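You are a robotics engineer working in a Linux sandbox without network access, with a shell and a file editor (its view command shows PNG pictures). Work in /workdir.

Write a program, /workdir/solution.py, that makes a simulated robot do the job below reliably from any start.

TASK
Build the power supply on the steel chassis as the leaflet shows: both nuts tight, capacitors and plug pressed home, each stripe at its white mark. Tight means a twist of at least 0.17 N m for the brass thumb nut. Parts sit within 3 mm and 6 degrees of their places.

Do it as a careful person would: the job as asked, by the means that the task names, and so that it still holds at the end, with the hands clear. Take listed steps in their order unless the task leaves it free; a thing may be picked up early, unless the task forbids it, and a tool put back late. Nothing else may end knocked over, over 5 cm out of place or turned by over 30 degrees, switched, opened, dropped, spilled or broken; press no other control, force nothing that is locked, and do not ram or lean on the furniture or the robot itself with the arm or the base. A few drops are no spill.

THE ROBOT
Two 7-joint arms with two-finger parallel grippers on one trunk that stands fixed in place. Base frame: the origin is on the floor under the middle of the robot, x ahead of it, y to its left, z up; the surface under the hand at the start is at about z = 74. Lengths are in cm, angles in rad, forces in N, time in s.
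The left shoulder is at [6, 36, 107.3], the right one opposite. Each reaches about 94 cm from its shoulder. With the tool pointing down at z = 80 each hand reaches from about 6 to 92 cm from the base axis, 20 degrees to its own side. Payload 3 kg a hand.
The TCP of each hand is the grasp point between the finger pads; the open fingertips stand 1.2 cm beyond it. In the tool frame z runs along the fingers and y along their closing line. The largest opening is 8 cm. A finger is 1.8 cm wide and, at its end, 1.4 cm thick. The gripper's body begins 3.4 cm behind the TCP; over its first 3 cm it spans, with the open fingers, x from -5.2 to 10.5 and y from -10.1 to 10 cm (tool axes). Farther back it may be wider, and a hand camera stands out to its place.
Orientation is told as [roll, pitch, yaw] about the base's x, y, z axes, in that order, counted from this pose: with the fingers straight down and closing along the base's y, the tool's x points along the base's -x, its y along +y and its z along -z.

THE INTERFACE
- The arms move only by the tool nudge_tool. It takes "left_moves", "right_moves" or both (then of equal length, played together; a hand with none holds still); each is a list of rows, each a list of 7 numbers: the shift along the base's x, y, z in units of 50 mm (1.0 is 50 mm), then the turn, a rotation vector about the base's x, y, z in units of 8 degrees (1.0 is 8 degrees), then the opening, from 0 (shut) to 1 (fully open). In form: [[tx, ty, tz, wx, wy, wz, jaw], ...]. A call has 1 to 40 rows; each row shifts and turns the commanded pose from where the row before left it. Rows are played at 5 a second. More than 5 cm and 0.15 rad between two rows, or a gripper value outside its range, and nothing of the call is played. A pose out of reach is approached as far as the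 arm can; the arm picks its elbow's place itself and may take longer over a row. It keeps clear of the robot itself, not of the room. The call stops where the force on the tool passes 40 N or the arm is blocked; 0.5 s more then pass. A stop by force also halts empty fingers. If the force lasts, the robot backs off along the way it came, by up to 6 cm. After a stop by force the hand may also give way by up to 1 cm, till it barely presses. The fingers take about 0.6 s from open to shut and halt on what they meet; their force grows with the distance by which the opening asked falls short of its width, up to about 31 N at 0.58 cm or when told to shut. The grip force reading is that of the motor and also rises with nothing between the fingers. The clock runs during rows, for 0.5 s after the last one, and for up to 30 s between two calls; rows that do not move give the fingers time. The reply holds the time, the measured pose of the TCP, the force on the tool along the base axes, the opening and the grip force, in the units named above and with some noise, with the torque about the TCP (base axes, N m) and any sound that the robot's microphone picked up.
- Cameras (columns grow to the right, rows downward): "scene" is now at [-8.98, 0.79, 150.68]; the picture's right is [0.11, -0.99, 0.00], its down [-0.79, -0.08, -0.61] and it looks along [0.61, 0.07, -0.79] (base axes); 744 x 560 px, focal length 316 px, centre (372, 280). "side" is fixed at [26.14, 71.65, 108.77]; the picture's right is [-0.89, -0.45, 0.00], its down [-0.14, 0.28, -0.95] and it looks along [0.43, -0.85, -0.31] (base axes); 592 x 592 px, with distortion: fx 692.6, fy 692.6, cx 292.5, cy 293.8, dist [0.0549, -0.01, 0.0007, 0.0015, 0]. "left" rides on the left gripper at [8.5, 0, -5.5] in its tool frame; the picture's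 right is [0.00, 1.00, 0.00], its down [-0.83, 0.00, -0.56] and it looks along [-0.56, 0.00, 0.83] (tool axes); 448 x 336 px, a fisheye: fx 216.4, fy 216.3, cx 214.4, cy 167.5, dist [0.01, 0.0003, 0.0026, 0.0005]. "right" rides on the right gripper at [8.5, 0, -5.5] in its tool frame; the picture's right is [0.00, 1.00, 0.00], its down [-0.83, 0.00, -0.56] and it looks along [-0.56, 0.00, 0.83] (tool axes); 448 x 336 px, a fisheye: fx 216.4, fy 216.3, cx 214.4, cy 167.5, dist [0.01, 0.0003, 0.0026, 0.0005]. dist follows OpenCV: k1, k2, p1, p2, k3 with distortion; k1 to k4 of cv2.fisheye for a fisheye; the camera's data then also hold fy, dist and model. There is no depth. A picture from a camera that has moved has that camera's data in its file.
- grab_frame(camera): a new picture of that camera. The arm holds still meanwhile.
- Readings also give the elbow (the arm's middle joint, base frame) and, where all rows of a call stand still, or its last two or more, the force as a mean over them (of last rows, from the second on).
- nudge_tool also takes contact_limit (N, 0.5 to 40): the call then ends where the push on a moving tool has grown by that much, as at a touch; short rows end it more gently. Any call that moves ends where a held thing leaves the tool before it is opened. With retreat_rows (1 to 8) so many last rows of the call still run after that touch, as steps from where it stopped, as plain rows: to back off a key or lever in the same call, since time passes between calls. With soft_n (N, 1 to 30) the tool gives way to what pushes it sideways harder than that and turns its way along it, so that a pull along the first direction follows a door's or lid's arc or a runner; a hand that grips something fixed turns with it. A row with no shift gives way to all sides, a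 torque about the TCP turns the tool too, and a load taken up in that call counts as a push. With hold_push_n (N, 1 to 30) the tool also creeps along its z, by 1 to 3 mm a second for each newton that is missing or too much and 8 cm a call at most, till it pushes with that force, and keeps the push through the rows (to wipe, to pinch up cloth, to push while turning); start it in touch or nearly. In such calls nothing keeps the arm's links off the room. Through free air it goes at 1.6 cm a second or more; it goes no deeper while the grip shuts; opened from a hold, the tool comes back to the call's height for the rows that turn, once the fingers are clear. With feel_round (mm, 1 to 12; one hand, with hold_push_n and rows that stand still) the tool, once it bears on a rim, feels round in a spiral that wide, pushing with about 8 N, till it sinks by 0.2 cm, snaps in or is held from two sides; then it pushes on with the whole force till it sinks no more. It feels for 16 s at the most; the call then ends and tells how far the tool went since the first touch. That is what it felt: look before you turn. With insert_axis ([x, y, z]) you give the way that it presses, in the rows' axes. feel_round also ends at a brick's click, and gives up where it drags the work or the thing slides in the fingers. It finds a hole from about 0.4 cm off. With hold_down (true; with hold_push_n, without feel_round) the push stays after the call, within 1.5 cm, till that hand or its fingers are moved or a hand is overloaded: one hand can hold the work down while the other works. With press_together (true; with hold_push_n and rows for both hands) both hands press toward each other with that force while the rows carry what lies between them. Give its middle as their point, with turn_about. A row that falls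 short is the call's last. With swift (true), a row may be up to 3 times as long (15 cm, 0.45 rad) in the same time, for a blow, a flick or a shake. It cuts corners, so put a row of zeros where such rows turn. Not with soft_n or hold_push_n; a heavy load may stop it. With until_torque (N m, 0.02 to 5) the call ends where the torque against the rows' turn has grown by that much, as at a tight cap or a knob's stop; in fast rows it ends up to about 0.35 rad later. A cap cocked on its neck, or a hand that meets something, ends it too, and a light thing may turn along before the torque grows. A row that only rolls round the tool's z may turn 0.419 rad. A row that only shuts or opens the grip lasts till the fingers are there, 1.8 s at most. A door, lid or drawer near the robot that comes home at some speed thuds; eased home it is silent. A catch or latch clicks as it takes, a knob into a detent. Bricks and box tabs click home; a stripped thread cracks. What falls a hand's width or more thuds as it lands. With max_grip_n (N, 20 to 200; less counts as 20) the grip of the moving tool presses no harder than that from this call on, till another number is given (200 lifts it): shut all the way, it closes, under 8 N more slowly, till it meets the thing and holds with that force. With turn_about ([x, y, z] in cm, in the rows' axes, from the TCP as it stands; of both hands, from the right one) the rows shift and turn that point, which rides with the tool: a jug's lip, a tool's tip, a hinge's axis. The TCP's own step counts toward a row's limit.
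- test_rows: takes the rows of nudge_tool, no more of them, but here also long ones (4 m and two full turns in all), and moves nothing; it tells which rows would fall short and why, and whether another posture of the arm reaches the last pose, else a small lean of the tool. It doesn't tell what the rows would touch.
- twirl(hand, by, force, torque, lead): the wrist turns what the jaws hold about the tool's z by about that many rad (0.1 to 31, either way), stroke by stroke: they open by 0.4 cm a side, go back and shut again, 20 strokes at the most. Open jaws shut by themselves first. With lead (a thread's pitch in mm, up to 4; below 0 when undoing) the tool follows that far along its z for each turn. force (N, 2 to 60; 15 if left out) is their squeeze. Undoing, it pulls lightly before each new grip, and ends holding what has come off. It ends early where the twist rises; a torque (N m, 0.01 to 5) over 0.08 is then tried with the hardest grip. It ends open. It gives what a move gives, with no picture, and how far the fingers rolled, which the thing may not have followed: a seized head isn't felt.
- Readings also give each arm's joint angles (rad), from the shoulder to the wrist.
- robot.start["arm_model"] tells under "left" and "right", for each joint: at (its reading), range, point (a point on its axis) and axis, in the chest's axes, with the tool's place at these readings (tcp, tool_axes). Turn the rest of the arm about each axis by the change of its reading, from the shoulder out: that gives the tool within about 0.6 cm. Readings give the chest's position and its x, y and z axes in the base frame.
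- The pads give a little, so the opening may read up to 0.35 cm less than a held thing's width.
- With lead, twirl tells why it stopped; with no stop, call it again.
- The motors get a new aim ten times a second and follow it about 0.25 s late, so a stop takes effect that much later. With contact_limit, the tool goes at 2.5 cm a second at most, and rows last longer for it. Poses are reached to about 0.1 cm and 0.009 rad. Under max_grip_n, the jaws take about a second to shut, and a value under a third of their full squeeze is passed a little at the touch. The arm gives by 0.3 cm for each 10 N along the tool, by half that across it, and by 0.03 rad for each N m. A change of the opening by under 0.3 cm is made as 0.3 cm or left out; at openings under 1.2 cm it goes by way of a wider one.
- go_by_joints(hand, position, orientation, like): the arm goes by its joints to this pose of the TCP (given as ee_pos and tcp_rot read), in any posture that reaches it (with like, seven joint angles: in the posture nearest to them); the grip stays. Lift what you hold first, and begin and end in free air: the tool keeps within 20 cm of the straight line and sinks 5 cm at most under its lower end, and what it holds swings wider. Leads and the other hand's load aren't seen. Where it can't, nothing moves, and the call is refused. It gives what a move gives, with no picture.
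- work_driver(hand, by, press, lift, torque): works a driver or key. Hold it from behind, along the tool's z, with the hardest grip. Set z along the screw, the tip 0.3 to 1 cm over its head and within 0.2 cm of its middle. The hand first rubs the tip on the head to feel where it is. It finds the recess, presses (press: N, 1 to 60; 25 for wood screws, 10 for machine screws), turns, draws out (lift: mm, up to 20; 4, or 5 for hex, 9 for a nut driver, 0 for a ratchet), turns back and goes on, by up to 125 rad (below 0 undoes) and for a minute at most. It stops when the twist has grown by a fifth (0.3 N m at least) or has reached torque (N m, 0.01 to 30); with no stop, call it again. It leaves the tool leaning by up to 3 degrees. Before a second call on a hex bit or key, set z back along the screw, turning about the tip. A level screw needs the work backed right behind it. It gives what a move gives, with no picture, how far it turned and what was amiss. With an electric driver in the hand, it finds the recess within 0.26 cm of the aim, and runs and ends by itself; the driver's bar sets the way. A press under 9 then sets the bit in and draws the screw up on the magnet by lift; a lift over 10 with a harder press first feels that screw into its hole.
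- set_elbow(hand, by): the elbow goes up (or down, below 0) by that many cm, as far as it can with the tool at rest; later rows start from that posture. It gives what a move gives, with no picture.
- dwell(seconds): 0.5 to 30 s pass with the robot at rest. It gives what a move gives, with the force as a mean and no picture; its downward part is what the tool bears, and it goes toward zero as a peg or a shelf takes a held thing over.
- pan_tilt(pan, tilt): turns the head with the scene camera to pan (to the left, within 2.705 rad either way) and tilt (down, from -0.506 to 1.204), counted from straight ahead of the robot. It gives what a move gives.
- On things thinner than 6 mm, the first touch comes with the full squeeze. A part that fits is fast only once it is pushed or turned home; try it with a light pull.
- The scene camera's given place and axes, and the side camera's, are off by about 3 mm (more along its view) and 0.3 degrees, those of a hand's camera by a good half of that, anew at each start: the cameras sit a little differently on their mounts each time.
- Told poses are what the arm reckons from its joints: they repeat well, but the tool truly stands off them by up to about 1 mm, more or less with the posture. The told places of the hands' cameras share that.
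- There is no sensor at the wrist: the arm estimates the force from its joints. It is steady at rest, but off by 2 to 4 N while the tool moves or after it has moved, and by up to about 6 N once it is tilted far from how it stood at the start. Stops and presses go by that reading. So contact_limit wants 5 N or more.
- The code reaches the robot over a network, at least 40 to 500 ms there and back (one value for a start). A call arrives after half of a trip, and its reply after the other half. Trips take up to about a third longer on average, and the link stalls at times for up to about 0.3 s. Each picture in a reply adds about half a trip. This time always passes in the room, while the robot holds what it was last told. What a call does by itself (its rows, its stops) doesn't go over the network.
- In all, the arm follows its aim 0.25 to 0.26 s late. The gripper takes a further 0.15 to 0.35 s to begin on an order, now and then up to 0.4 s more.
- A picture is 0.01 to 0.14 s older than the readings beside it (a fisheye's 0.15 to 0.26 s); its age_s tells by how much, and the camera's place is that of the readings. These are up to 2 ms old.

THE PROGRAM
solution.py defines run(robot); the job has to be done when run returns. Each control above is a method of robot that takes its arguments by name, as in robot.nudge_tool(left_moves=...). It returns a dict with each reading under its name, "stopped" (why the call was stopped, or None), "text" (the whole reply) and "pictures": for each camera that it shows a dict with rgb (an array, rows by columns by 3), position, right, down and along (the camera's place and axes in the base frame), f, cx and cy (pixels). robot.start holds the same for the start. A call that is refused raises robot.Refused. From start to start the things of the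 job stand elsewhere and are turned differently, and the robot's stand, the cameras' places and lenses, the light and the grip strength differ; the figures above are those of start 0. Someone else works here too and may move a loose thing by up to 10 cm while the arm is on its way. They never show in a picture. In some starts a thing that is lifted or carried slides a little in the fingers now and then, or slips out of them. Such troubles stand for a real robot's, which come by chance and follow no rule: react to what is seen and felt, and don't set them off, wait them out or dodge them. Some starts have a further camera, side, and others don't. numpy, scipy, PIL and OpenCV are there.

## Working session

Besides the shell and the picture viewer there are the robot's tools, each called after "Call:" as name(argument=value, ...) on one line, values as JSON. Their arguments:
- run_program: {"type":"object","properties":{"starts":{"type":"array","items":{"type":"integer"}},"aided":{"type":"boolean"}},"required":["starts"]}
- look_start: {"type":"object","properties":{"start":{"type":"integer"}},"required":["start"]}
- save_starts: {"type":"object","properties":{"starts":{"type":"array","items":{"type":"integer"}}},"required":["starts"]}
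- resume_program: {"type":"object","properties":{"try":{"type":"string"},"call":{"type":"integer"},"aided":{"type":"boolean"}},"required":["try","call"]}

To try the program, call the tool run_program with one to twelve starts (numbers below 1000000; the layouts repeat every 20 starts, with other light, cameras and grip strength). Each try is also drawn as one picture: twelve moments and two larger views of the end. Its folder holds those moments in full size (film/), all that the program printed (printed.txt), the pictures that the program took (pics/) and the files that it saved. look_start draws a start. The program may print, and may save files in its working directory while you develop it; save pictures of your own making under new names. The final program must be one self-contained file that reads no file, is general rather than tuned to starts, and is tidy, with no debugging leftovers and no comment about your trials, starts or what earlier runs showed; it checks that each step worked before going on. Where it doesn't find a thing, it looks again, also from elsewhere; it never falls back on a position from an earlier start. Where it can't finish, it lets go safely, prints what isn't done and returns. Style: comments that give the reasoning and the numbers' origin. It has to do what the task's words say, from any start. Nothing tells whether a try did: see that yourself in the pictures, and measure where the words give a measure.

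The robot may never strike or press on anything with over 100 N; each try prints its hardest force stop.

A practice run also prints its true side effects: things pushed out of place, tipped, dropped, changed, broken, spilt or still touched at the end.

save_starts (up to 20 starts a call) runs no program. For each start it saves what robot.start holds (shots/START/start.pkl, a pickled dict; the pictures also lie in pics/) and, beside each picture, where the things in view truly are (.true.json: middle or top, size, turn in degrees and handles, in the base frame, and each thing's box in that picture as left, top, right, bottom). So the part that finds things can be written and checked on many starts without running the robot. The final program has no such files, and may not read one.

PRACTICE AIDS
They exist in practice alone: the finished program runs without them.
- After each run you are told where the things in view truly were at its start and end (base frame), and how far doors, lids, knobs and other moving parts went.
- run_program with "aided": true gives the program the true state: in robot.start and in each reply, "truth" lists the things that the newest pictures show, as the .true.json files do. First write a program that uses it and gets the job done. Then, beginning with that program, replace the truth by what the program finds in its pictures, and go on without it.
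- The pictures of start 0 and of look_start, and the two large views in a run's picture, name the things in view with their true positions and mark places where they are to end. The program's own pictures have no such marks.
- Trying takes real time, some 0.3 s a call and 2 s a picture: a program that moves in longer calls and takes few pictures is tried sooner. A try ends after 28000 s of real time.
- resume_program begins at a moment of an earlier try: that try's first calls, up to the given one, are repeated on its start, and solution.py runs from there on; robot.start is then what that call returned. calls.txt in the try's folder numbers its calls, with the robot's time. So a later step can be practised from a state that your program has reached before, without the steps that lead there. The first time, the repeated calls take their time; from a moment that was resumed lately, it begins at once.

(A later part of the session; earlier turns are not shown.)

```bash
cd /workdir && cat src/30_vision.py src/40_arm.py
```

```text
# ---------------------------------------------------------------------------- pictures

def cast(solids, pose, camera, rays):
    """Which face each ray (3 x n, camera axes) meets, 0 for none, and at what distance."""
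    seen_from = (inv(pose) @ camera).astype(np.float32)
    eye, rays = seen_from[:3, 3], seen_from[:3, :3] @ rays
    rays[rays == 0] = 1e-9
    face = np.zeros(rays.shape[1], np.uint8)
    depth = np.full(rays.shape[1], 1e4, np.float32)
    paints = list(dict.fromkeys(solid.paint for solid in solids))
    for solid in solids:
        middle, half = (solid.low + solid.high) / 2 - eye, (solid.high - solid.low) / 2
        tangent = middle @ middle - half @ half     # only rays through its bounding ball count
        some = np.flatnonzero(middle @ rays > (np.sqrt(tangent) if tangent > 0 else -1e4))
        way = rays[:, some]
        centre, reach = middle[:, None] / way, np.abs(half[:, None] / way)
        enter, leave = centre - reach, centre + reach
        if solid.round:
            flat = way[0] ** 2 + way[1] ** 2
            nearest = (middle[0] * way[0] + middle[1] * way[1]) / flat
            chord = half[0] ** 2 * flat - (middle[0] * way[1] - middle[1] * way[0]) ** 2
            chord = np.sign(chord) * np.sqrt(np.abs(chord)) / flat
            enter[:2], leave[:2] = nearest - chord, nearest + chord
        first = enter.max(0)
        hit = (first > 0) & (first < leave.min(0)) & (first < depth[some])
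        side = enter[:, hit].argmax(0) if solid.faceted else 0
        face[some[hit]] = 1 + 3 * paints.index(solid.paint) + side
        depth[some[hit]] = first[hit]
    return face, depth


class Lens(namedtuple("Lens", "fx fy cx cy dist width height")):
    """A hand camera's fisheye, after OpenCV's model."""

    def stretch(self, angle):
        return 1 + sum(k * angle ** (2 * i + 2) for i, k in enumerate(self.dist))

    def rays(self, u, v):
        x, y = (np.ravel(u) - self.cx) / self.fx, (np.ravel(v) - self.cy) / self.fy
        angle = radius = np.hypot(x, y) + 1e-9
        for _ in range(3):
            angle = radius / self.stretch(angle)
        side = np.sin(angle) / radius
        return np.array([x * side, y * side, np.cos(angle)], np.float32)

    def pixels(self, points):
        x, y, z = np.moveaxis(points, -1, 0)
        radius = np.hypot(x, y) + 1e-9
        angle = np.arctan2(radius, z)
        scale = angle * self.stretch(angle) / radius
        return np.stack([self.cx + self.fx * scale * x, self.cy + self.fy * scale * y], -1)

    @lru_cache(maxsize=4)
    def all_rays(self):
        return self.rays(*np.meshgrid(np.arange(self.width), np.arange(self.height)))


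def told_camera(picture):
    pose = shift(*picture["position"])
    axes = np.array([picture["right"], picture["down"], picture["along"]]).T
    pose[:3, :3] = Rotation.from_matrix(axes).as_matrix()
    return pose


def blurred(image, sigma):
    return cv2.GaussianBlur(image, (0, 0), sigma)


def spread_out(image, radius):
    """The greatest value within so many pixels."""
    ball = cv2.getStructuringElement(cv2.MORPH_ELLIPSE, (2 * round(radius) + 1,) * 2)
    return cv2.dilate(image.astype(np.float32), ball)


# Red and blue over green, after a white balance on the fingers, as measured on the kit.
TINTS = {"grey": (1.0, 1.0), "mat": (0.84, 1.03), "green": (0.57, 0.71), "blue": (0.8, 1.5),
         "orange": (1.94, 0.43), "brass": (1.25, 0.45), "wood": (1.32, 0.66)}


class View:
    """A hand camera's picture, its pose, and which pixels show the bench unhindered."""

    def __init__(self, picture, tool, mount, opening):
        self.rgb = picture["rgb"].astype(np.float32)
        height, width = self.rgb.shape[:2]
        self.lens = Lens(picture["f"], picture["fy"], picture["cx"], picture["cy"],
                         tuple(picture["dist"]), width, height)
        self.tool, self.camera = tool, tool @ mount
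        # The lens's circle ends about 60 degrees off its axis.
        self.clear = self.lens.all_rays()[2].reshape(height, width) > np.cos(57 * DEG)
        self.hide(palm_solids() + finger_solids(opening), tool)
        self.colours = self.sort_colours(self.outline(finger_solids(opening), tool))

    def sort_colours(self, fingers):
        """A mask for each colour's name, and the log of the brightness over the picture's median."""
        smooth = np.log(blurred(self.rgb, 0.8) + 3)
        smooth -= np.median(smooth[fingers], 0)
        red, light, blue = np.moveaxis(smooth - np.median(smooth[self.clear][:, 1]), -1, 0)
        misses = [np.hypot(red - light - np.log(r), blue - light - np.log(b)) for r, b in TINTS.values()]
        nearest = np.argmin(misses, 0)
        masks = {name: nearest == i for i, name in enumerate(TINTS)}
        # Rubber has about 0.45 of the median brightness; under 0.3 a faint tint is only grain.
        masks["dark"] = masks["grey"] & (light < np.log(0.66)) | masks["mat"] & (light < np.log(0.3))
        masks["grey"] &= ~masks["dark"]
        return {"light": light, **masks}

    def depth(self, solids, pose):
        return cast(solids, pose, self.camera, self.lens.all_rays())[1].reshape(self.clear.shape)

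    def outline(self, solids, pose):
        return self.depth(solids, pose) < 1e3

    def hide(self, solids, pose):
        self.clear = self.clear & (spread_out(self.outline(solids, pose), 2) == 0)

    def within(self, mask):
        """A copy of this view that shows only these pixels."""
        part = copy(self)
        part.clear = self.clear & mask
        return part

    def pixels(self, points):
        return self.lens.pixels(apply(inv(self.camera), points))

    def on_level(self, u, v, z):
        """Where the rays of these pixels cross the height z."""
        rays = (self.camera[:3, :3] @ self.lens.rays(u, v)).T
        reach = (z - self.camera[2, 3]) / np.minimum(rays[:, 2], -1e-3)
        return self.camera[:3, 3] + reach[:, None] * rays


def slopes(image):
    return [cv2.Sobel(image, cv2.CV_32F, dx, 1 - dx, ksize=1, scale=0.5) for dx in (1, 0)]


def dot(a, b):
    return np.einsum("...c,...c->...", a, b)


class Patch:
    """The part of a view around one thing, shrunk by a whole factor, to compare drawings with."""

    # Four rays a pixel, each in a row and a column of its own: edges move in quarter pixels.
    SAMPLES = np.array([[-1, -3], [3, -1], [1, 3], [-3, 1]]) / 8

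    def __init__(self, view, solids, pose, shrink):
        self.view, self.shrink = view, shrink
        frame = list(product(*np.linspace(*bounds(solids), 4).T))
        frame = view.pixels(apply(pose, frame))
        size = view.lens.width, view.lens.height
        left, top = np.clip(frame.min(0) - 9 * shrink, 0, size).astype(int)
        right, bottom = np.clip(frame.max(0) + 9 * shrink, 0, size).astype(int)
        self.size = rows, columns = (bottom - top) // shrink, (right - left) // shrink
        self.usable = min(self.size) > 12
        if not self.usable:
            return
        cut = np.s_[top:top + rows * shrink, left:left + columns * shrink]
        rgb, clear = (cv2.resize(image[cut].astype(np.float32), (columns, rows),
                                 interpolation=cv2.INTER_AREA) for image in (view.rgb, view.clear))
        self.rgb = blurred(rgb, 0.7)
        self.clear = (blurred(clear, 0.7) > 0.95).astype(np.float32)
        self.blur = np.hypot(0.7, 0.7 / shrink)     # ours, and about the lens's own
        u, v = np.meshgrid(left + (np.arange(columns) + 0.5) * shrink - 0.5,
                           top + (np.arange(rows) + 0.5) * shrink - 0.5)
        self.rays = np.hstack([view.lens.rays(u + du * shrink, v + dv * shrink)
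                               for du, dv in self.SAMPLES])

    def shares(self, solids, pose):
        """How much of each pixel each face takes, and the distance of the nearest surface."""
        face, depth = cast(solids, pose, self.view.camera, self.rays)
        face = face.reshape(4, *self.size)
        shares = {k: blurred((face == k).sum(0, dtype=np.uint8) * np.float32(0.25), self.blur)
                  for k in np.flatnonzero(np.bincount(face.ravel()))}
        depth = depth.reshape(4, *self.size).min(0)
        return shares, np.where(depth < 1e3, depth, cv2.erode(depth, np.ones((7, 7), np.uint8)))

    def colours(self, shares):
        """Each face's colour as this picture has it: one by least squares, then its shading."""
        table = np.array([share.ravel() for share in shares.values()])
        seen = table * self.clear.ravel()
        rgb = self.rgb.reshape(-1, 3)
        mean = rgb.mean(0)
        steady = 0.2 * np.eye(len(table), dtype=np.float32)
        plain = mean + np.linalg.solve(seen @ table.T + steady, seen @ (rgb - mean))
        rest = (rgb - table.T @ plain).reshape(self.rgb.shape)
        colours = {}
        for (k, share), colour in zip(shares.items(), plain):
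            pure = np.square(np.square(share)) * self.clear
            if pure.sum() > 12:
                weight = cv2.blur(pure, (11, 11))[..., None] + 0.02
                colour = colour + cv2.blur(rest * pure[..., None], (11, 11)) / weight
            colours[k] = colour
        return colours

    def drawing(self, solids, pose):
        shares, depth = self.shares(solids, pose)
        colours = self.colours(shares)
        return sum(share[..., None] * colours[k] for k, share in shares.items()), depth, shares

    def equations(self, solids, pose, pivot):
        """Normal equations for the shift, and the turn about pivot, that fit the drawing better."""
        drawing, depth, shares = self.drawing(solids, pose)
        across, down = slopes(drawing)
        miss = self.rgb - drawing
        edge = dot(across, across) + dot(down, down)
        # Faint and strong edges count alike, down to the grain of about 3 grey levels a pixel;
        # an edge that misses by over half a pixel counts less. The factor 4 makes ten pixels
        # of outline one reading that is good to 0.3 pixels.
        weight = self.clear / 4 / (blurred(edge, 1.5) + 9 + 4 * blurred(dot(miss, miss), 1.5))
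        use = (depth < 1e3) & (edge > 2) & (weight > 0)
        rays = self.rays.reshape(3, 4, *self.size)[:, 0, use].T
        points = rays * depth[use][:, None].astype(float)
        lens, axes = self.view.lens, self.view.camera[:3, :3]
        here = lens.pixels(points)
        flow = np.stack([lens.pixels(points + 0.01 * axis) - here for axis in axes], -1)
        flow /= 0.01 * self.shrink
        lever = apply(self.view.camera, points) - pivot
        flow = np.concatenate([flow, np.cross(lever[:, None], flow)], -1)
        change = -(across[use][..., None] * flow[:, :1] + down[use][..., None] * flow[:, 1:])
        # What another colour of a face would explain as well says nothing about the pose.
        table = np.array([share[use] for share in shares.values()])
        normal = (table * weight[use]) @ table.T
        normal += np.diag([(share * share * weight)[~use].sum() + 1e-4 for share in shares.values()])
        taken = np.linalg.solve(normal, (table * weight[use]) @ change.reshape(-1, 18))
        weighted = (change - (table.T @ taken).reshape(-1, 3, 6)) * weight[use][:, None, None]
        weighted = weighted.reshape(-1, 6)
        return weighted.T @ change.reshape(-1, 6), weighted.T @ miss[use].ravel()

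    def agreement(self, solids, pose):
        """How many edge pixels the drawing explains, and how many there are on and by the thing."""
        drawing, depth, _ = self.drawing(solids, pose)
        real = slopes(self.rgb)
        edge = sum(dot(s, s) for s in real)
        miss = sum(dot(a - b, a - b) for a, b in zip(real, slopes(drawing)))
        weight = self.clear * (depth < 1e3) / (blurred(np.maximum(edge, miss), 1.5) + 40)
        return np.array([((edge - miss) * weight).sum(), (edge * weight).sum()]) * self.shrink


Fit = namedtuple("Fit", "pose gain share information")


def fit(solids, guess, views, spread, frame=None, shrinks=(2, 1), rounds=6):
    """Move a drawing of the solids from the guess until it lies on the pictures.

    spread says how far the guess may be off along and about the axes of frame (by default the
    base's axes at the thing's origin). Gives the pose, how many of the edges it explains, their
    share of all, and the inverse covariance of the six steps.
    """
    frame = shift(*guess[:3, 3]) if frame is None else frame
    prior = np.diag(1 / np.maximum(spread, 1e-5) ** 2)
    steps, pose, information, patches = np.zeros(6), guess, np.zeros((6, 6)), []
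    for shrink in shrinks:
        patches = [p for p in (Patch(view, solids, pose, shrink) for view in views) if p.usable]
        for _ in range(rounds if patches else 0):
            axes = np.zeros((6, 6))
            axes[:3, :3] = frame[:3, :3]
            axes[3:, 3:] = frame[:3, :3] @ np.c_[turn(0, *steps[4:])[:3, :2], [0, 0, 1]]
            parts = [p.equations(solids, pose, apply(frame, steps[:3])) for p in patches]
            information = axes.T @ sum(part[0] for part in parts) @ axes
            pull = axes.T @ sum(part[1] for part in parts) - prior @ steps
            # The fitted shading takes up part of a miss, so the plain step falls short.
            step = 1.2 * np.linalg.solve(information + prior, pull)
            steps += step
            pose = frame @ shift(*steps[:3]) @ turn(*steps[3:]) @ inv(frame) @ guess
            if step @ information @ step < 0.1:
                break
    gain, edges = sum((p.agreement(solids, pose) for p in patches), np.array([0.0, 10.0]))
    return Fit(pose, gain, gain / edges, information)


# ---------------------------------------------------------------------------- the arms

TABLE = 74.0    # about; each hand measures it in its own reckoning when its camera is calibrated


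def attitude(yaw, lean=0.0, roll=0.0):
    """The tool turned about the vertical and leaning about its closing line."""
    return turn(z=yaw) @ turn(x=roll) @ turn(y=lean) @ DOWN


class Chain:
    """An arm's joints, to foresee how it will stand at a pose."""

    def __init__(self, start, side):
        model = start["arm_model"][side]
        chest = raised(shift(*start["chest position"]), -TABLE)
        chest[:3, :3] = np.transpose(start["chest axes"])
        self.rest, self.limits = np.array(model["at"]), np.array(model["range"])
        self.points = apply(chest, model["point"])
        self.axes = model["axis"] @ chest[:3, :3].T
        tool = shift(*model["tcp"])
        tool[:3, :3] = Rotation.from_matrix(np.transpose(model["tool_axes"])).as_matrix()
        self.tool = chest @ tool

    def forward(self, joints):
        """The tool's pose, and a point on each joint with its axis."""
        turns = Rotation.from_rotvec(self.axes * (joints - self.rest)[:, None]).as_matrix()
        moved, points, axes = np.eye(4), [], []
        for point, axis, rotation in zip(self.points, self.axes, turns):
            points.append(apply(moved, point))
            axes.append(moved[:3, :3] @ axis)
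            moved[:3, :3] = moved[:3, :3] @ rotation
            moved[:3, 3] = points[-1] - moved[:3, :3] @ point
        return moved @ self.tool, np.array(points), np.array(axes)

    def follow(self, joints, poses):
        """The joints after passing through the poses with the least motion, or None."""
        scale = np.array([0.03] * 3 + [1] * 3)      # a radian counts as much as a link's length
        for pose in [*poses, *poses[-1:] * 4]:
            tool, points, axes = self.forward(joints)
            miss = scale * difference(pose, tool)
            effect = scale * np.hstack([np.cross(axes, tool[:3, 3] - points), axes])
            joints = joints + effect @ np.linalg.solve(effect.T @ effect + 1e-3 * np.eye(6), miss)
        return joints if norm(miss) < 0.01 else None

    def middle_yaw(self, pose):
        """The tool's yaw at this place that has the last joint in the middle of its range."""
        def bearing(tool):
            x, y, _ = tool[:3, 3] - self.points[0]
            return np.arctan2(y, x)
        slack = (self.limits[6].mean() - self.rest[6]) * np.sign(self.axes[6, 2])
        return wrap(heading(self.tool, 1) - np.pi / 2) + bearing(pose) - bearing(self.tool) + slack

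    def coordinates(self, pose):
        """Place, yaw, lean and roll; the yaw is counted so that it never passes the wrist's stop."""
        yaw, roll, lean = Rotation.from_matrix((pose @ DOWN)[:3, :3]).as_euler("ZXY")
        middle = self.middle_yaw(pose)
        return np.r_[pose[:3, 3], middle + wrap(yaw - middle), lean, roll]

    def line(self, start, end, stride, swing=0.13):
        """Poses from start to end, at most stride cm and swing rad apart."""
        start, end = self.coordinates(start), self.coordinates(end)
        count = max(norm((end - start)[:3]) / stride, norm((end - start)[3:]) / swing, 1)
        return [placed(attitude(*step[3:]), step[:3])
                for step in np.linspace(start, end, int(np.ceil(count)) + 1)[1:]]


class Setback(Exception):
    """A step went wrong in a way that a new look and another try may mend."""


class Hand:
    """One arm with its gripper and camera."""

    ROW_UNITS = np.array([5] * 3 + [8 * DEG] * 3)

    def __init__(self, robot, side):
        self.robot, self.side, self.table = robot, side, TABLE
        self.chain = Chain(robot.start, side)
        self.read(robot.start)
        self.jaw = FULL_OPENING
        self.mount = inv(raised(self.pose, TABLE)) @ told_camera(robot.start["pictures"][side])
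        self.calibrated = self.parked = False

    def read(self, reply):
        position, angles, self.force, self.moment, self.joints = (
            np.array(reply[f"{self.side}_{name}"])
            for name in ("ee_pos", "tcp_rot", "wrist_force", "moment", "joint angles"))
        self.pose = raised(shift(*position), -self.table) @ turn(*angles) @ DOWN
        self.opening = reply[f"{self.side}_width"]
        self.reply = reply
        return reply["stopped"]

    def play(self, poses, **options):
        """Pass through the poses, a row for each. Gives why it stopped early, or None."""
        for first in range(0, len(poses), 40):
            way = [self.pose, *poses[first:first + 40]]
            rows = [[*(difference(b, a) / self.ROW_UNITS).round(5).tolist(), self.jaw / FULL_OPENING]
                    for a, b in zip(way, way[1:])]
            stopped = self.read(self.robot.nudge_tool(**{f"{self.side}_moves": rows}, **options))
            if stopped:
                return stopped
        return None

    def move(self, *targets, stride=3.0, **options):
        """Go straight from target to target; a last row stands still, so that the arm is at rest."""
        poses = [self.pose]
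        for target in targets:
            poses += self.chain.line(poses[-1], target, stride)
        return self.play(poses[1:] + poses[-1:], **options)

    def stand(self, rows=2, **options):
        return self.play([self.pose] * rows, **options)

    def set_jaws(self, opening, **options):
        self.jaw = float(np.clip(opening, 0, FULL_OPENING))
        self.stand(3, **options)

    def look(self):
        picture = self.robot.grab_frame(camera=self.side)["pictures"][self.side]
        return View(picture, self.pose, self.mount, self.opening)

    def reach(self, *targets, **options):
        """A move that has to arrive."""
        stopped = self.move(*targets, **options)
        miss = difference(targets[-1], self.pose)
        if norm(miss[:3]) > 0.5 or norm(miss[3:]) > 0.06:
            raise Setback(f"the {self.side} hand " + ("met something" if stopped else "fell short"))

    def settle(self, target, within=0.035):
        """The joints stick and leave the tool up to 1 mm off: shift it sideways till it is there."""
        for _ in range(5):
            miss = difference(target, self.pose)[:2]
            if norm(miss) < within:
                break
            self.play([shift(*0.85 * miss, 0) @ self.pose])

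    def lower(self, height, stride=0.15, limit=6):
        """Straight down till a touch. The force reading drifts on the way, so a stop counts only
        if a second one comes at the same place. Gives how far above the height it ends."""
        for _ in range(3):
            start = self.pose
            drop = start[2, 3] - height
            steps = np.linspace(0, -drop, int(abs(drop) / stride) + 2)[1:]
            stopped = self.play([raised(start, step) for step in steps], contact_limit=limit)
            if not stopped or start[2, 3] - self.pose[2, 3] < 0.1 or self.pose[2, 3] < height + 0.1:
                break
        return self.pose[2, 3] - height

    def feel(self, width, push):
        """Press down and feel round, in a spiral so many mm wide, for the way in."""
        self.stand(5, hold_push_n=push, feel_round=width, insert_axis=[0, 0, -1])

    def raise_elbow(self):
        """Turns of the tool let the elbow sink to the side, where reach and clearance are unknown."""
        for _ in range(3):
            if abs(self.joints[2]) > 0.35:
                self.read(self.robot.set_elbow(hand=self.side, by=30))
```

```bash
cd /workdir && cat src/50_finding.py src/60_bench.py
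```

```text
# ---------------------------------------------------------------------------- finding things
# Maps of the bench have a row for each x and a column for each y within the arms' reach.

CELL = 0.25
MAP_CORNER = np.array([15.0, -60.0])
MAP = MAP_CORNER + CELL * np.moveaxis(np.indices((340, 480)), 0, -1)


def cells(points):
    index = np.rint((points[..., :2] - MAP_CORNER) / CELL).astype(int)
    return tuple(np.clip(index[..., i], 0, MAP.shape[i] - 1) for i in (0, 1))


def stamp(heights, solids, pose, corner=MAP_CORNER):
    """Raise a map to each solid's top wherever that solid covers it."""
    for solid in solids:
        points = apply(pose, corners(solid))
        outline = cv2.convexHull(np.rint((points[:, :2] - corner)[:, ::-1] / CELL * 16).astype(np.int32))
        covered = cv2.fillConvexPoly(np.zeros(heights.shape, np.uint8), outline, 1, shift=4) > 0
        heights[covered] = np.maximum(heights[covered], points[:, 2].max())
    return heights


def biggest_patch(mask):
    """The hull of the largest connected part of a mask."""
    outlines = cv2.findContours(mask.astype(np.uint8), cv2.RETR_EXTERNAL, cv2.CHAIN_APPROX_SIMPLE)[0]
    patch = np.zeros(mask.shape, np.uint8)
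    if outlines:
        cv2.fillConvexPoly(patch, cv2.convexHull(max(outlines, key=cv2.contourArea)), 1)
    return patch > 0


def from_above(views, colour, z):
    """A map of how much of the colour the views show at the height z; near views count most."""
    total, weights = np.zeros((2, *MAP.shape[:2]), np.float32)
    coarse = cv2.resize(MAP, None, fx=0.25, fy=0.25, interpolation=cv2.INTER_AREA)
    coarse = np.dstack([coarse, np.full(coarse.shape[:2], z)])
    for view in views:
        nearness = (30 / np.maximum(norm(coarse - view.camera[:3, 3], axis=-1), 30)) ** 4
        table = np.dstack([view.pixels(coarse), nearness]).astype(np.float32)
        u, v, nearness = cv2.split(cv2.resize(table, None, fx=4, fy=4))
        shown, clear = (cv2.remap(image.astype(np.float32), u, v, cv2.INTER_LINEAR)
                        for image in (view.colours[colour], view.clear))
        total += shown * clear * nearness
        weights += clear * nearness
    return total / (weights + 0.01)


def shown_share(view, kind, pose):
    """How much of the thing lies in the clear part of the view."""
    pixels = view.pixels(apply(pose, list(product(*np.linspace(*bounds(kind.marked), 4).T))))
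    return cv2.remap(view.clear.astype(np.float32), pixels[None].astype(np.float32), None, 0).mean()


def best_views(views, kind, pose, count=3):
    """The views that show most pixels of the thing."""
    def size(view):
        return shown_share(view, kind, pose) / norm(view.camera[:3, 3] - apply(pose, kind.middle))
    return [view for view in sorted(views, key=size)[-count:] if shown_share(view, kind, pose) > 0.4]


def overlap(kind, pose, views):
    """How well the kind's colour fills its outline, and only that (0 to 1); and a better place."""
    low, high = bounds(kind.marked)
    frame = apply(pose, list(product(*np.linspace(low - 0.5, high + 0.5, 3).T)))
    level = apply(pose, kind.middle)[2]
    both, either, pull = 0, 1, np.zeros(3)
    for view in views:
        pixels, last = view.pixels(frame), (view.lens.width - 1, view.lens.height - 1)
        window = np.rint(np.linspace(*np.clip([pixels.min(0), pixels.max(0)], 0, last), 40))
        u, v = np.meshgrid(*window.astype(int).T)
        face = cast(kind.solids, pose, view.camera, view.lens.rays(u, v))[0].reshape(u.shape)
        drawn = np.isin(face, kind.marked_faces) & view.clear[v, u]
        seen = view.colours[kind.colour][v, u] & view.clear[v, u] & (spread_out(drawn, 4) > 0)
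        both, either = both + (drawn & seen).sum(), either + (drawn | seen).sum()
        if seen.any():
            ends = [view.on_level(u[mask], v[mask], level).mean(0) for mask in (drawn, seen)]
            pull += (ends[1] - ends[0]) * (drawn | seen).sum()
    return both / either, shift(*pull / either) @ pose


Sighting = namedtuple("Sighting", "score kind pose overlap share")


def sighting(kind, guess, views, play=0.5, rise=0.15, **options):
    """Fit the kind near the guess as it rests on something level, and score it: 1 is as usual."""
    swing = 0.3 if kind.period or 0.1 < tilt(guess) < 3 else 0
    frame = shift(*apply(guess, kind.middle))
    found = fit(kind.solids, guess, views, [play, play, rise, 0, 0, swing], frame, **options)
    filled = overlap(kind, found.pose, views)[0]
    return Sighting(filled * found.share / kind.usual_match, kind, found.pose, filled, found.share)


def identify(kind, guesses, views):
    """The best sighting among guesses whose place is rough and whose heading is unknown."""
    views = best_views(views, kind, guesses[0])
    size = norm(np.subtract(*bounds(kind.solids)))
    ranked = []
    for guess in guesses:
        period = FULL_TURN if 0.1 < tilt(guess) < 3 else kind.period
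        middle = shift(*apply(guess, kind.middle))
        # The outline of a long thing has already told its heading, but for a half turn.
        for yaw in np.arange(0, max(period - 0.01, 0.01), np.pi if size > 12 else np.pi / 8):
            pose = overlap(kind, middle @ turn(z=yaw) @ inv(middle) @ guess, views)[1]
            ranked.append(overlap(kind, pose, views))
    ranked.sort(key=lambda entry: -entry[0])
    distance = min((norm(view.camera[:3, 3] - guesses[0][:3, 3]) for view in views), default=30)
    shrink = int(np.clip(7 * size / distance, 1, 4))    # which leaves it about 30 pixels long
    found = [sighting(kind, pose, views, shrinks=(shrink,), rounds=5)
             for filled, pose in ranked[:16] if filled > max(0.3, 0.85 * ranked[0][0])]
    if not found:
        return None
    best = max(found, key=lambda seen: seen.score)
    return sighting(kind, best.pose, views, shrinks=(shrink, (shrink + 1) // 2))


def likely_places(kind, rests, views, allowed, count):
    """Where the kind's colour has its outline, seen from above: lists of guesses, one a rest."""
    reach = int(norm(np.subtract(*bounds(kind.marked))) / 2 / CELL) + 6
    layers = []
    for rest in rests:
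        x, y, z = apply(rest, kind.middle)
        shown = from_above(views, kind.colour, z)
        period = np.pi if kind.period or tilt(rest) > 0.1 else 0.01
        poses = [turn(z=yaw) @ shift(-x, -y, 0) @ rest for yaw in np.arange(0, period, 2 / (reach - 6))]
        scores = []
        for pose in poses:
            outline = stamp(np.zeros((2 * reach + 1,) * 2), kind.marked, pose, -reach * CELL) > 0
            inside, beside = (cv2.filter2D(shown, -1, kernel.astype(np.float32))
                              for kernel in (outline, spread_out(outline, min(4, reach // 4)) - outline))
            scores.append(inside / (outline.sum() + beside))
        layers.append((poses, np.max(scores, 0), np.argmax(scores, 0)))
    best = np.max([score for _, score, _ in layers], 0).astype(np.float32)
    best *= allowed & (best == spread_out(best, 2 / CELL))
    for _ in range(count):
        cell = np.unravel_index(best.argmax(), best.shape)
        if best[cell] < 0.2:
            return
        yield [shift(*MAP[cell], 0) @ poses[which[cell]] for poses, _, which in layers]
        best[norm(MAP - MAP[cell], axis=-1) < 2] = 0


LEAFLET_HALF_WIDTH, LEAFLET_SLOPE = 21.0, 26.5 / 19.3


def find_leaflet(views, allowed):
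    """The middle of the leaflet's foot, a step up in brightness as long as the sheet is wide."""
    light, grey = (from_above(views, colour, 0.1) for colour in ("light", "grey"))
    step = np.clip((np.roll(light, -1, 0) - np.roll(light, 1, 0)) / 0.6, 0, 1) * np.roll(grey, -3, 0)
    step *= allowed
    reach = int(LEAFLET_HALF_WIDTH / CELL)
    best, foot = 0.2, None
    for yaw in np.arange(-20, 20.1, 0.5) * DEG:
        x, y, _ = apply(turn(z=yaw), np.outer(np.arange(-reach, reach + 1), [0, 1, 0])).T + reach
        line = np.zeros((2 * reach + 1,) * 2, np.float32)
        line[np.rint(x).astype(int), np.rint(y).astype(int)] = 1
        score = cv2.filter2D(step, -1, line / line.sum(), borderType=cv2.BORDER_CONSTANT)
        if score.max() > best:
            best = score.max()
            foot = shift(*MAP[np.unravel_index(score.argmax(), score.shape)], 0) @ turn(z=yaw)
    return foot


# ---------------------------------------------------------------------------- the bench

class Thing:
    """One piece of the kit. Its pose is None while it is not known, its seat till it is fitted."""

    def __init__(self, kind):
        self.kind = kind
        self.pose = self.last_seen = self.seat = None

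    def peg(self):
        """A loose disc up in the air lies on a peg of the peg board: that peg and its share of board."""
        on_peg = self.kind in (RUBBER_DISC, STEEL_DISC) and abs(self.pose[2, 3] - PEG_TOP) < 0.4
        return [rod("board", 5, (-PEG_TOP, -1)), rod("peg", 1.2, (-1, 0))] if on_peg else []


CONVINCING = 0.55    # true sightings score over 0.7, look-alikes under 0.5


class Bench:
    """Where everything is."""

    def __init__(self):
        # In the order of the search: what is found no longer misleads the search for the rest.
        self.things = [Thing(kind) for kind in (
            CHASSIS, TRANSFORMER, CAPACITOR, CAPACITOR, PLUG, RUBBER_DISC, RUBBER_DISC,
            STEEL_DISC, BLOCK, SINK, NUT, NUT, RECTIFIER)]
        self.chassis, self.block = (self.of_kind(kind)[0] for kind in (CHASSIS, BLOCK))
        self.fixtures = np.zeros(MAP.shape[:2], np.float32)
        self.mat = np.ones(MAP.shape[:2], bool)

    def of_kind(self, kind):
        return [thing for thing in self.things if thing.kind is kind]

    def known(self, but=None):
        return [thing for thing in self.things if thing.pose is not None and thing is not but]

    def lost(self):
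        return [thing for thing in self.things if thing.pose is None]

    def note(self, thing, pose):
        thing.pose, thing.last_seen = pose, thing.pose if pose is None else pose
        if thing is self.chassis and pose is not None:
            for part in self.things:
                if part.seat is not None:
                    part.pose = pose @ part.seat

    def map_surroundings(self, views):
        """Find the mat, and the two tall things by it: the leaflet and a blue bench supply."""
        self.mat = biggest_patch(cv2.blur(from_above(views, "mat", 0), (9, 9)) > 0.9)
        # The supply is 10 cm high and stands on a base; no part of the kit shows 50 cm2 of blue.
        supply = biggest_patch(cv2.blur(from_above(views, "blue", 1.5), (7, 7)) > 0.5)
        if supply.sum() * CELL ** 2 > 50:
            self.fixtures = 12 * spread_out(supply, 2)
        near_mat = spread_out(self.mat, 10 / CELL) > 0
        foot = find_leaflet(views, near_mat & (MAP[..., 0] > MAP[self.mat][:, 0].min() + 15))
        if foot is None:
            raise Setback("the leaflet was not found")
        x, y = np.moveaxis((MAP - foot[:2, 3]) @ foot[:2, :2], -1, 0)
        sheet = np.clip(x * LEAFLET_SLOPE, 0, 27) * (abs(y) < LEAFLET_HALF_WIDTH + 0.7)
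        self.fixtures = np.maximum(self.fixtures, sheet.astype(np.float32))
        return foot

    def search(self, views, fallen=False):
        """Look for every lost thing in these views; a fallen one may lie any way, on other things."""
        views = [copy(view) for view in views]
        allowed = (spread_out(self.mat, 12 / CELL) > 0) & (self.fixtures < 3)

        def take_out(thing):
            for view in views:
                view.hide(thing.kind.solids + thing.peg(), thing.pose)

        for thing in self.known():
            if thing not in (self.chassis, self.block):
                take_out(thing)
        for thing in self.lost():
            kind, choices = thing.kind, [thing.kind.rests]
            if fallen:
                lying = [rest for rest in kind.rests if rest[2, 3] < 1 or tilt(rest) > 1] + kind.tumbles
                choices += [[raised(rest, z) for rest in lying] for z in (0, 1.5, 2.4)]
            found = [identify(kind, guesses, views)
                     for rests in choices for guesses in likely_places(kind, rests, views, allowed, 6)]
            best = max(filter(None, found), key=lambda seen: seen.score, default=None)
            if best and best.score > CONVINCING:
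                self.note(thing, best.pose)
                stamp(self.fixtures, thing.peg(), thing.pose)
                take_out(thing)
            trace("search", thing, found)

    def heights(self, but=None):
        heights = self.fixtures.copy()
        for thing in self.known(but):
            stamp(heights, thing.kind.solids, thing.pose)
        return heights

    def grounded(self, thing):
        """The thing's pose, at just the height of what it rests on if it is near that."""
        if thing in (self.chassis, self.block):
            return raised(thing.pose, -thing.pose[2, 3])
        points = apply(thing.pose, thing.kind.points)
        foot = thing.pose[2, 3] if tilt(thing.pose) < 0.1 else points[:, 2].min()    # pins go in holes
        gaps = self.heights(but=thing)[cells(points)] - foot
        gap = gaps[abs(gaps).argmin()]
        return raised(thing.pose, gap if abs(gap) < 0.35 else 0)

    def unhindered(self, view, thing, pose):
        """The view without the pixels where other things stand in front of this one."""
        depth = view.depth(thing.kind.solids, pose)
        others = np.min([view.depth(other.kind.solids, other.pose) for other in self.known(thing)], 0)
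        return view.within(spread_out((others < depth - 0.6) & (depth < 1e3), 3) == 0)
```

```bash
cd /workdir && cat src/70_planning.py
```

```text
# ---------------------------------------------------------------------------- planning

@lru_cache(maxsize=None)
def hand_points(shut, opened):
    """Points on the fingers from one opening to the other, and on the rest of the hand."""
    return cloud(finger_solids(shut) + finger_solids(opened), 0.65), cloud(body_solids(), 1.3)


class Room:
    """How high the bench is everywhere, with a margin. A hand that is clear of that is also
    clear all the way up, and all the way down to there."""

    def __init__(self, bench, but=None, margin=0.0):
        self.heights = bench.heights(but)
        # Off the mat lie the neighbours' leads and cardboard, up to 1.3 cm high.
        self.for_body = spread_out(np.maximum(self.heights, 1.3 * ~bench.mat), 3 + margin / CELL) + 0.25 + margin
        self.for_fingers = spread_out(self.heights, 1 + margin / CELL) + 0.12 + margin

    @staticmethod
    def depth(heights, points, poses):
        points = points @ poses[:, :3, :3].transpose(0, 2, 1) + poses[:, None, :3, 3]
        return (heights[cells(points)] - points[..., 2]).max(1)

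    def lack(self, poses, shut, opened, load=None):
        """By how much the hand, with the points of its load, is too low at each of the poses."""
        poses = np.reshape(poses, (-1, 4, 4))
        fingers, body = hand_points(round(shut, 1), round(opened, 1))
        fingers = fingers if load is None else np.vstack([fingers, load])
        return np.maximum(self.depth(self.for_fingers, fingers, poses),
                          self.depth(self.for_body, body, poses))

    def free_spots(self, mat, count):
        """The places on the mat that are farthest from everything, within easy reach."""
        free = cv2.distanceTransform((self.heights <= 0).astype(np.uint8), cv2.DIST_L2, 5) * CELL
        inland = cv2.distanceTransform(mat.astype(np.uint8), cv2.DIST_L2, 5) * CELL
        worth = np.minimum(free, 12) - 0.08 * norm(MAP - [48, -8], axis=-1) - 99 * (inland < 4)
        worth[free < 3.5] = -99
        for _ in range(count):
            cell = np.unravel_index(worth.argmax(), worth.shape)
            if worth[cell] > -50:
                yield shift(*MAP[cell], 0)
            worth[norm(MAP - MAP[cell], axis=-1) < 9] = -99


def holds(grips, pose, leans):
    """The ways to grip a part as it rests, with a level closing line: grip and tool pose."""
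    for grip in grips:
        if grip.line:
            x, y, z = pose[:3, :3] @ grip.line
            yaws = np.arctan2(y, x) + np.array([-0.5, 0.5]) * np.pi if abs(z) < 0.3 else []
        elif abs(pose[2, 2]) > 0.99:
            yaws = heading(pose) + np.arange(24) * FULL_TURN / 24
        else:
            yaws = heading(pose, 2) + np.array([0, np.pi])
        for yaw, lean in product(yaws, leans):
            yield grip, placed(attitude(yaw, lean * DEG), apply(pose, grip.point))


def bite(grip, held):
    """How far the gripped faces reach in under the pads; held is the part's pose in the tool's axes."""
    x, _, z = apply(held, list(product(*map(np.unique, np.linspace(grip.low, grip.high, 7).T)))).T
    return np.minimum(0.9 - abs(x), np.minimum(1.2 - z, z + 0.8)).max()


def lean_and_roll(pose):
    return np.arctan2(pose[2, 0], -pose[2, 2]), np.arcsin(np.clip(pose[2, 1], -1, 1))


def strain(hand, room, poses):
    """How awkward the arm stands at the poses, which it passes in turn; inf where it cannot."""
    chain, cost = hand.chain, 0.0
    joints, last = chain.rest, chain.tool
    for pose in poses:
        joints, last = chain.follow(joints, chain.line(last, pose, 8, 0.3)), pose
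        if joints is None:
            return np.inf
        to_stop = np.minimum(joints - chain.limits[:, 0], chain.limits[:, 1] - joints)
        to_stop[3] = min(to_stop[3], joints[3] - 0.6)      # a straight elbow cannot feel or steer
        to_stop[4:] -= 0.15                                # the wrist's angles are less well foreseen
        wrist = chain.forward(joints)[1][5]
        shell = wrist + 7.5 * np.array([[0, 0, -1], [1, 0, 0], [0.7, 0, -0.7], [0, -0.7, -0.7]])
        if to_stop.min() < 0.07 or (room.for_body[cells(shell)] > shell[:, 2]).any():
            return np.inf
        cost += (0.2 / (to_stop + 0.03)).sum() + (norm((wrist - chain.points[0])[:2]) / 65) ** 4
    return cost


Move = namedtuple("Move", "cost hand grip gap pick goal")

UPRIGHT, LEANS = (0,), range(-35, 56, 5)     # farther, camera or socket would touch the table
RELEASE_GAP = 0.35


def carries(room, grips, pose, goals, leans, drop=0.0):
    """Every grip by which a part can go from its pose to one of the goals, the best first.

    It may be let go by drop above the goal.
    """
    moves = []
    for grip, pick in holds(grips, pose, leans):
        lean, roll = lean_and_roll((goals @ inv(pose) @ pick).transpose(1, 2, 0))
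        some = (abs(roll) < 0.3) & (-39 * DEG < lean) & (lean < 56 * DEG)
        if not some.any():
            continue
        # The fingers come down with a good gap to the part if that costs no height.
        lift, gap = min((max(room.lack(pick, grip.width, grip.width + 2 * gap)[0], 0) - 0.1 * gap, gap)
                        for gap in (0.8, 0.35))
        pick = raised(pick, lift + 0.1 * gap)
        enough = min(0.42, 0.5 * norm(np.subtract(grip.high, grip.low)))
        if bite(grip, inv(pick) @ pose) < enough:
            continue
        places = goals[some] @ inv(pose) @ pick
        lacks = room.lack(places, grip.width, grip.width + 2 * RELEASE_GAP)
        for goal, place, lack, end_lean in zip(goals[some], places, lacks, lean[some]):
            held = inv(raised(place, max(lack - drop, 0))) @ goal
            depth = bite(grip, held)
            if depth >= enough:
                cost = 3 * (0.9 - depth) + lift + max(lack - drop, 0) - gap + grip.makeshift
                cost += abs(lean_and_roll(pick)[0]) + abs(end_lean)
                moves.append(Move(cost, None, grip, gap, pose @ inv(held), goal))
    return sorted(moves, key=lambda move: move.cost)


def best_move(hands, room, pose, moves):
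    """The move and hand that do best when the arm's posture is counted in, or None."""
    def rough_cost(hand, move):
        """The wrist's turn and the reach, which are quick to tell."""
        ends = move.pick, move.goal @ inv(pose) @ move.pick
        twist = [hand.chain.coordinates(end)[3] - hand.chain.middle_yaw(end) for end in ends]
        reach = [norm(end[:2, 3] - hand.chain.points[0, :2]) for end in ends]
        return move.cost + 0.08 * np.square(twist).sum() + (max(reach) / 75) ** 4 + 0.5 * hand.parked

    best, ranked = None, sorted(product(hands, moves), key=lambda pair: rough_cost(*pair))
    for number, (hand, move) in enumerate(ranked[:60]):
        ends = move.pick, move.goal @ inv(pose) @ move.pick
        cost = rough_cost(hand, move) + strain(hand, room, ends)
        if cost < (best.cost if best else np.inf):
            best = move._replace(cost=cost, hand=hand)
        if best and number > 6:
            break
    return best


# Where a part is to go: its pose on a base (None for the table), how far above that it first
# meets a stud or the holes, and how it gets from there into place.
Seat = namedtuple("Seat", "base pose entry way")


def ways_round(pose, period):
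    return np.array([pose @ turn(z=yaw) for yaw in np.arange(0, FULL_TURN - 0.01, period or np.pi / 12)])


class Planner:
    """Chooses the next move that brings a part nearer to its seat on the chassis."""

    def __init__(self, bench, hands, part, seat):
        self.bench, self.hands, self.kind, self.seat = bench, hands, part.kind, seat
        self.room = Room(bench, but=part)

    def best(self, pose, seats, leans, makeshift=False):
        """The best move to any of the seats, each given with its poses; and that seat."""
        found, grips = [], [grip for grip in self.kind.grips if makeshift or not grip.makeshift]
        drop = 0.7 if self.kind in (RUBBER_DISC, STEEL_DISC) else 0
        for seat, goals in seats:
            moves = carries(self.room, grips, pose, goals, leans, drop)
            found.append((best_move(self.hands, self.room, pose, moves), seat))
        return min((pair for pair in found if pair[0]), key=lambda pair: pair[0].cost, default=None)

    def on_table(self, rests, spots):
        return [(Seat(None, None, 0, "lay"), ways_round(spot, 0) @ rest)
                for spot in self.room.free_spots(self.bench.mat, spots) for rest in rests]

    def stands(self):
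        """Where the part can stand upright; one with pins only in the block's holes."""
        if self.kind not in (CAPACITOR, PLUG):
            return self.on_table([np.eye(4)], 3)
        block = self.bench.block
        rests, period = ((PLUG_REST,), FULL_TURN) if self.kind is PLUG else (CAPACITOR_RESTS, 0)
        rests = [shift(0, y, BLOCK_TOP) for y in rests]
        return [(Seat(block, rest, 0.7, "stand"), ways_round(block.pose @ rest, period)) for rest in rests
                if self.room.heights[cells((block.pose @ rest)[:3, 3])] < BLOCK_TOP + 1]

    def forward(self, pose):
        """A move to the seat; for a part that is not upright, one that rights it by a quarter turn."""
        if tilt(pose) < 0.3:
            goals = ways_round(self.seat.base.pose @ self.seat.pose, self.kind.period)
            return self.best(pose, [(self.seat, goals)], UPRIGHT)
        if tilt(pose) < 1.8:
            return self.best(pose, self.stands(), LEANS)
        sides = [rest for rest in self.kind.rests + self.kind.tumbles if 1.3 < tilt(rest) < 1.8]
        return self.best(pose, self.on_table(sides, 2), LEANS)

    def sideways(self, pose):
        """A move to a free spot, and a heading there, from which the part can go forward."""
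        rest = min(self.kind.rests + self.kind.tumbles, key=lambda rest: norm(rest[2, :3] - pose[2, :3]))
        for seat, goals in self.on_table([rest], 4) if tilt(pose) > 0.3 else self.stands():
            onward = [(self.forward(goal), goal) for goal in goals[::2]]
            onward = sorted((plan[0].cost, number, goal) for number, (plan, goal) in enumerate(onward) if plan)
            for count in (3, len(onward)) if onward else ():
                goals = np.array([goal for *_, goal in onward[:count]])
                plan = self.best(pose, [(seat, goals)], LEANS[1::2], makeshift=True)
                if plan:
                    return plan
        return None

    def next_move(self, pose):
        return self.forward(pose) or self.sideways(pose)


def steps(chassis):
    """The leaflet's steps 2 to 9: what goes where on the chassis."""
    def on_stud(stud, z, way="thread"):
        return Seat(chassis, shift(*stud[:2], z), stud[2] - z, way)

    def on_board(y):
        return Seat(chassis, BOARD @ shift(0, y, 0), 0.7, "press")

    return [(RUBBER_DISC, on_stud(LONG_STUD, PLATE_TOP)), (TRANSFORMER, on_stud(LONG_STUD, 1.9)),
            (RUBBER_DISC, on_stud(LONG_STUD, 4.9)), (STEEL_DISC, on_stud(LONG_STUD, 5.2)),
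            (SINK, on_stud(SHORT_STUD, PLATE_TOP)), (RECTIFIER, on_stud(SHORT_STUD, 1.8)),
            # The low nut goes first: the palm that turns it sweeps over the long stud.
            (NUT, on_stud(SHORT_STUD, 2.7, "screw")), (NUT, on_stud(LONG_STUD, 5.5, "screw")),
            *((CAPACITOR, on_board(y)) for y in CAPACITOR_SEATS), (PLUG, on_board(PLUG_SEAT))]
```

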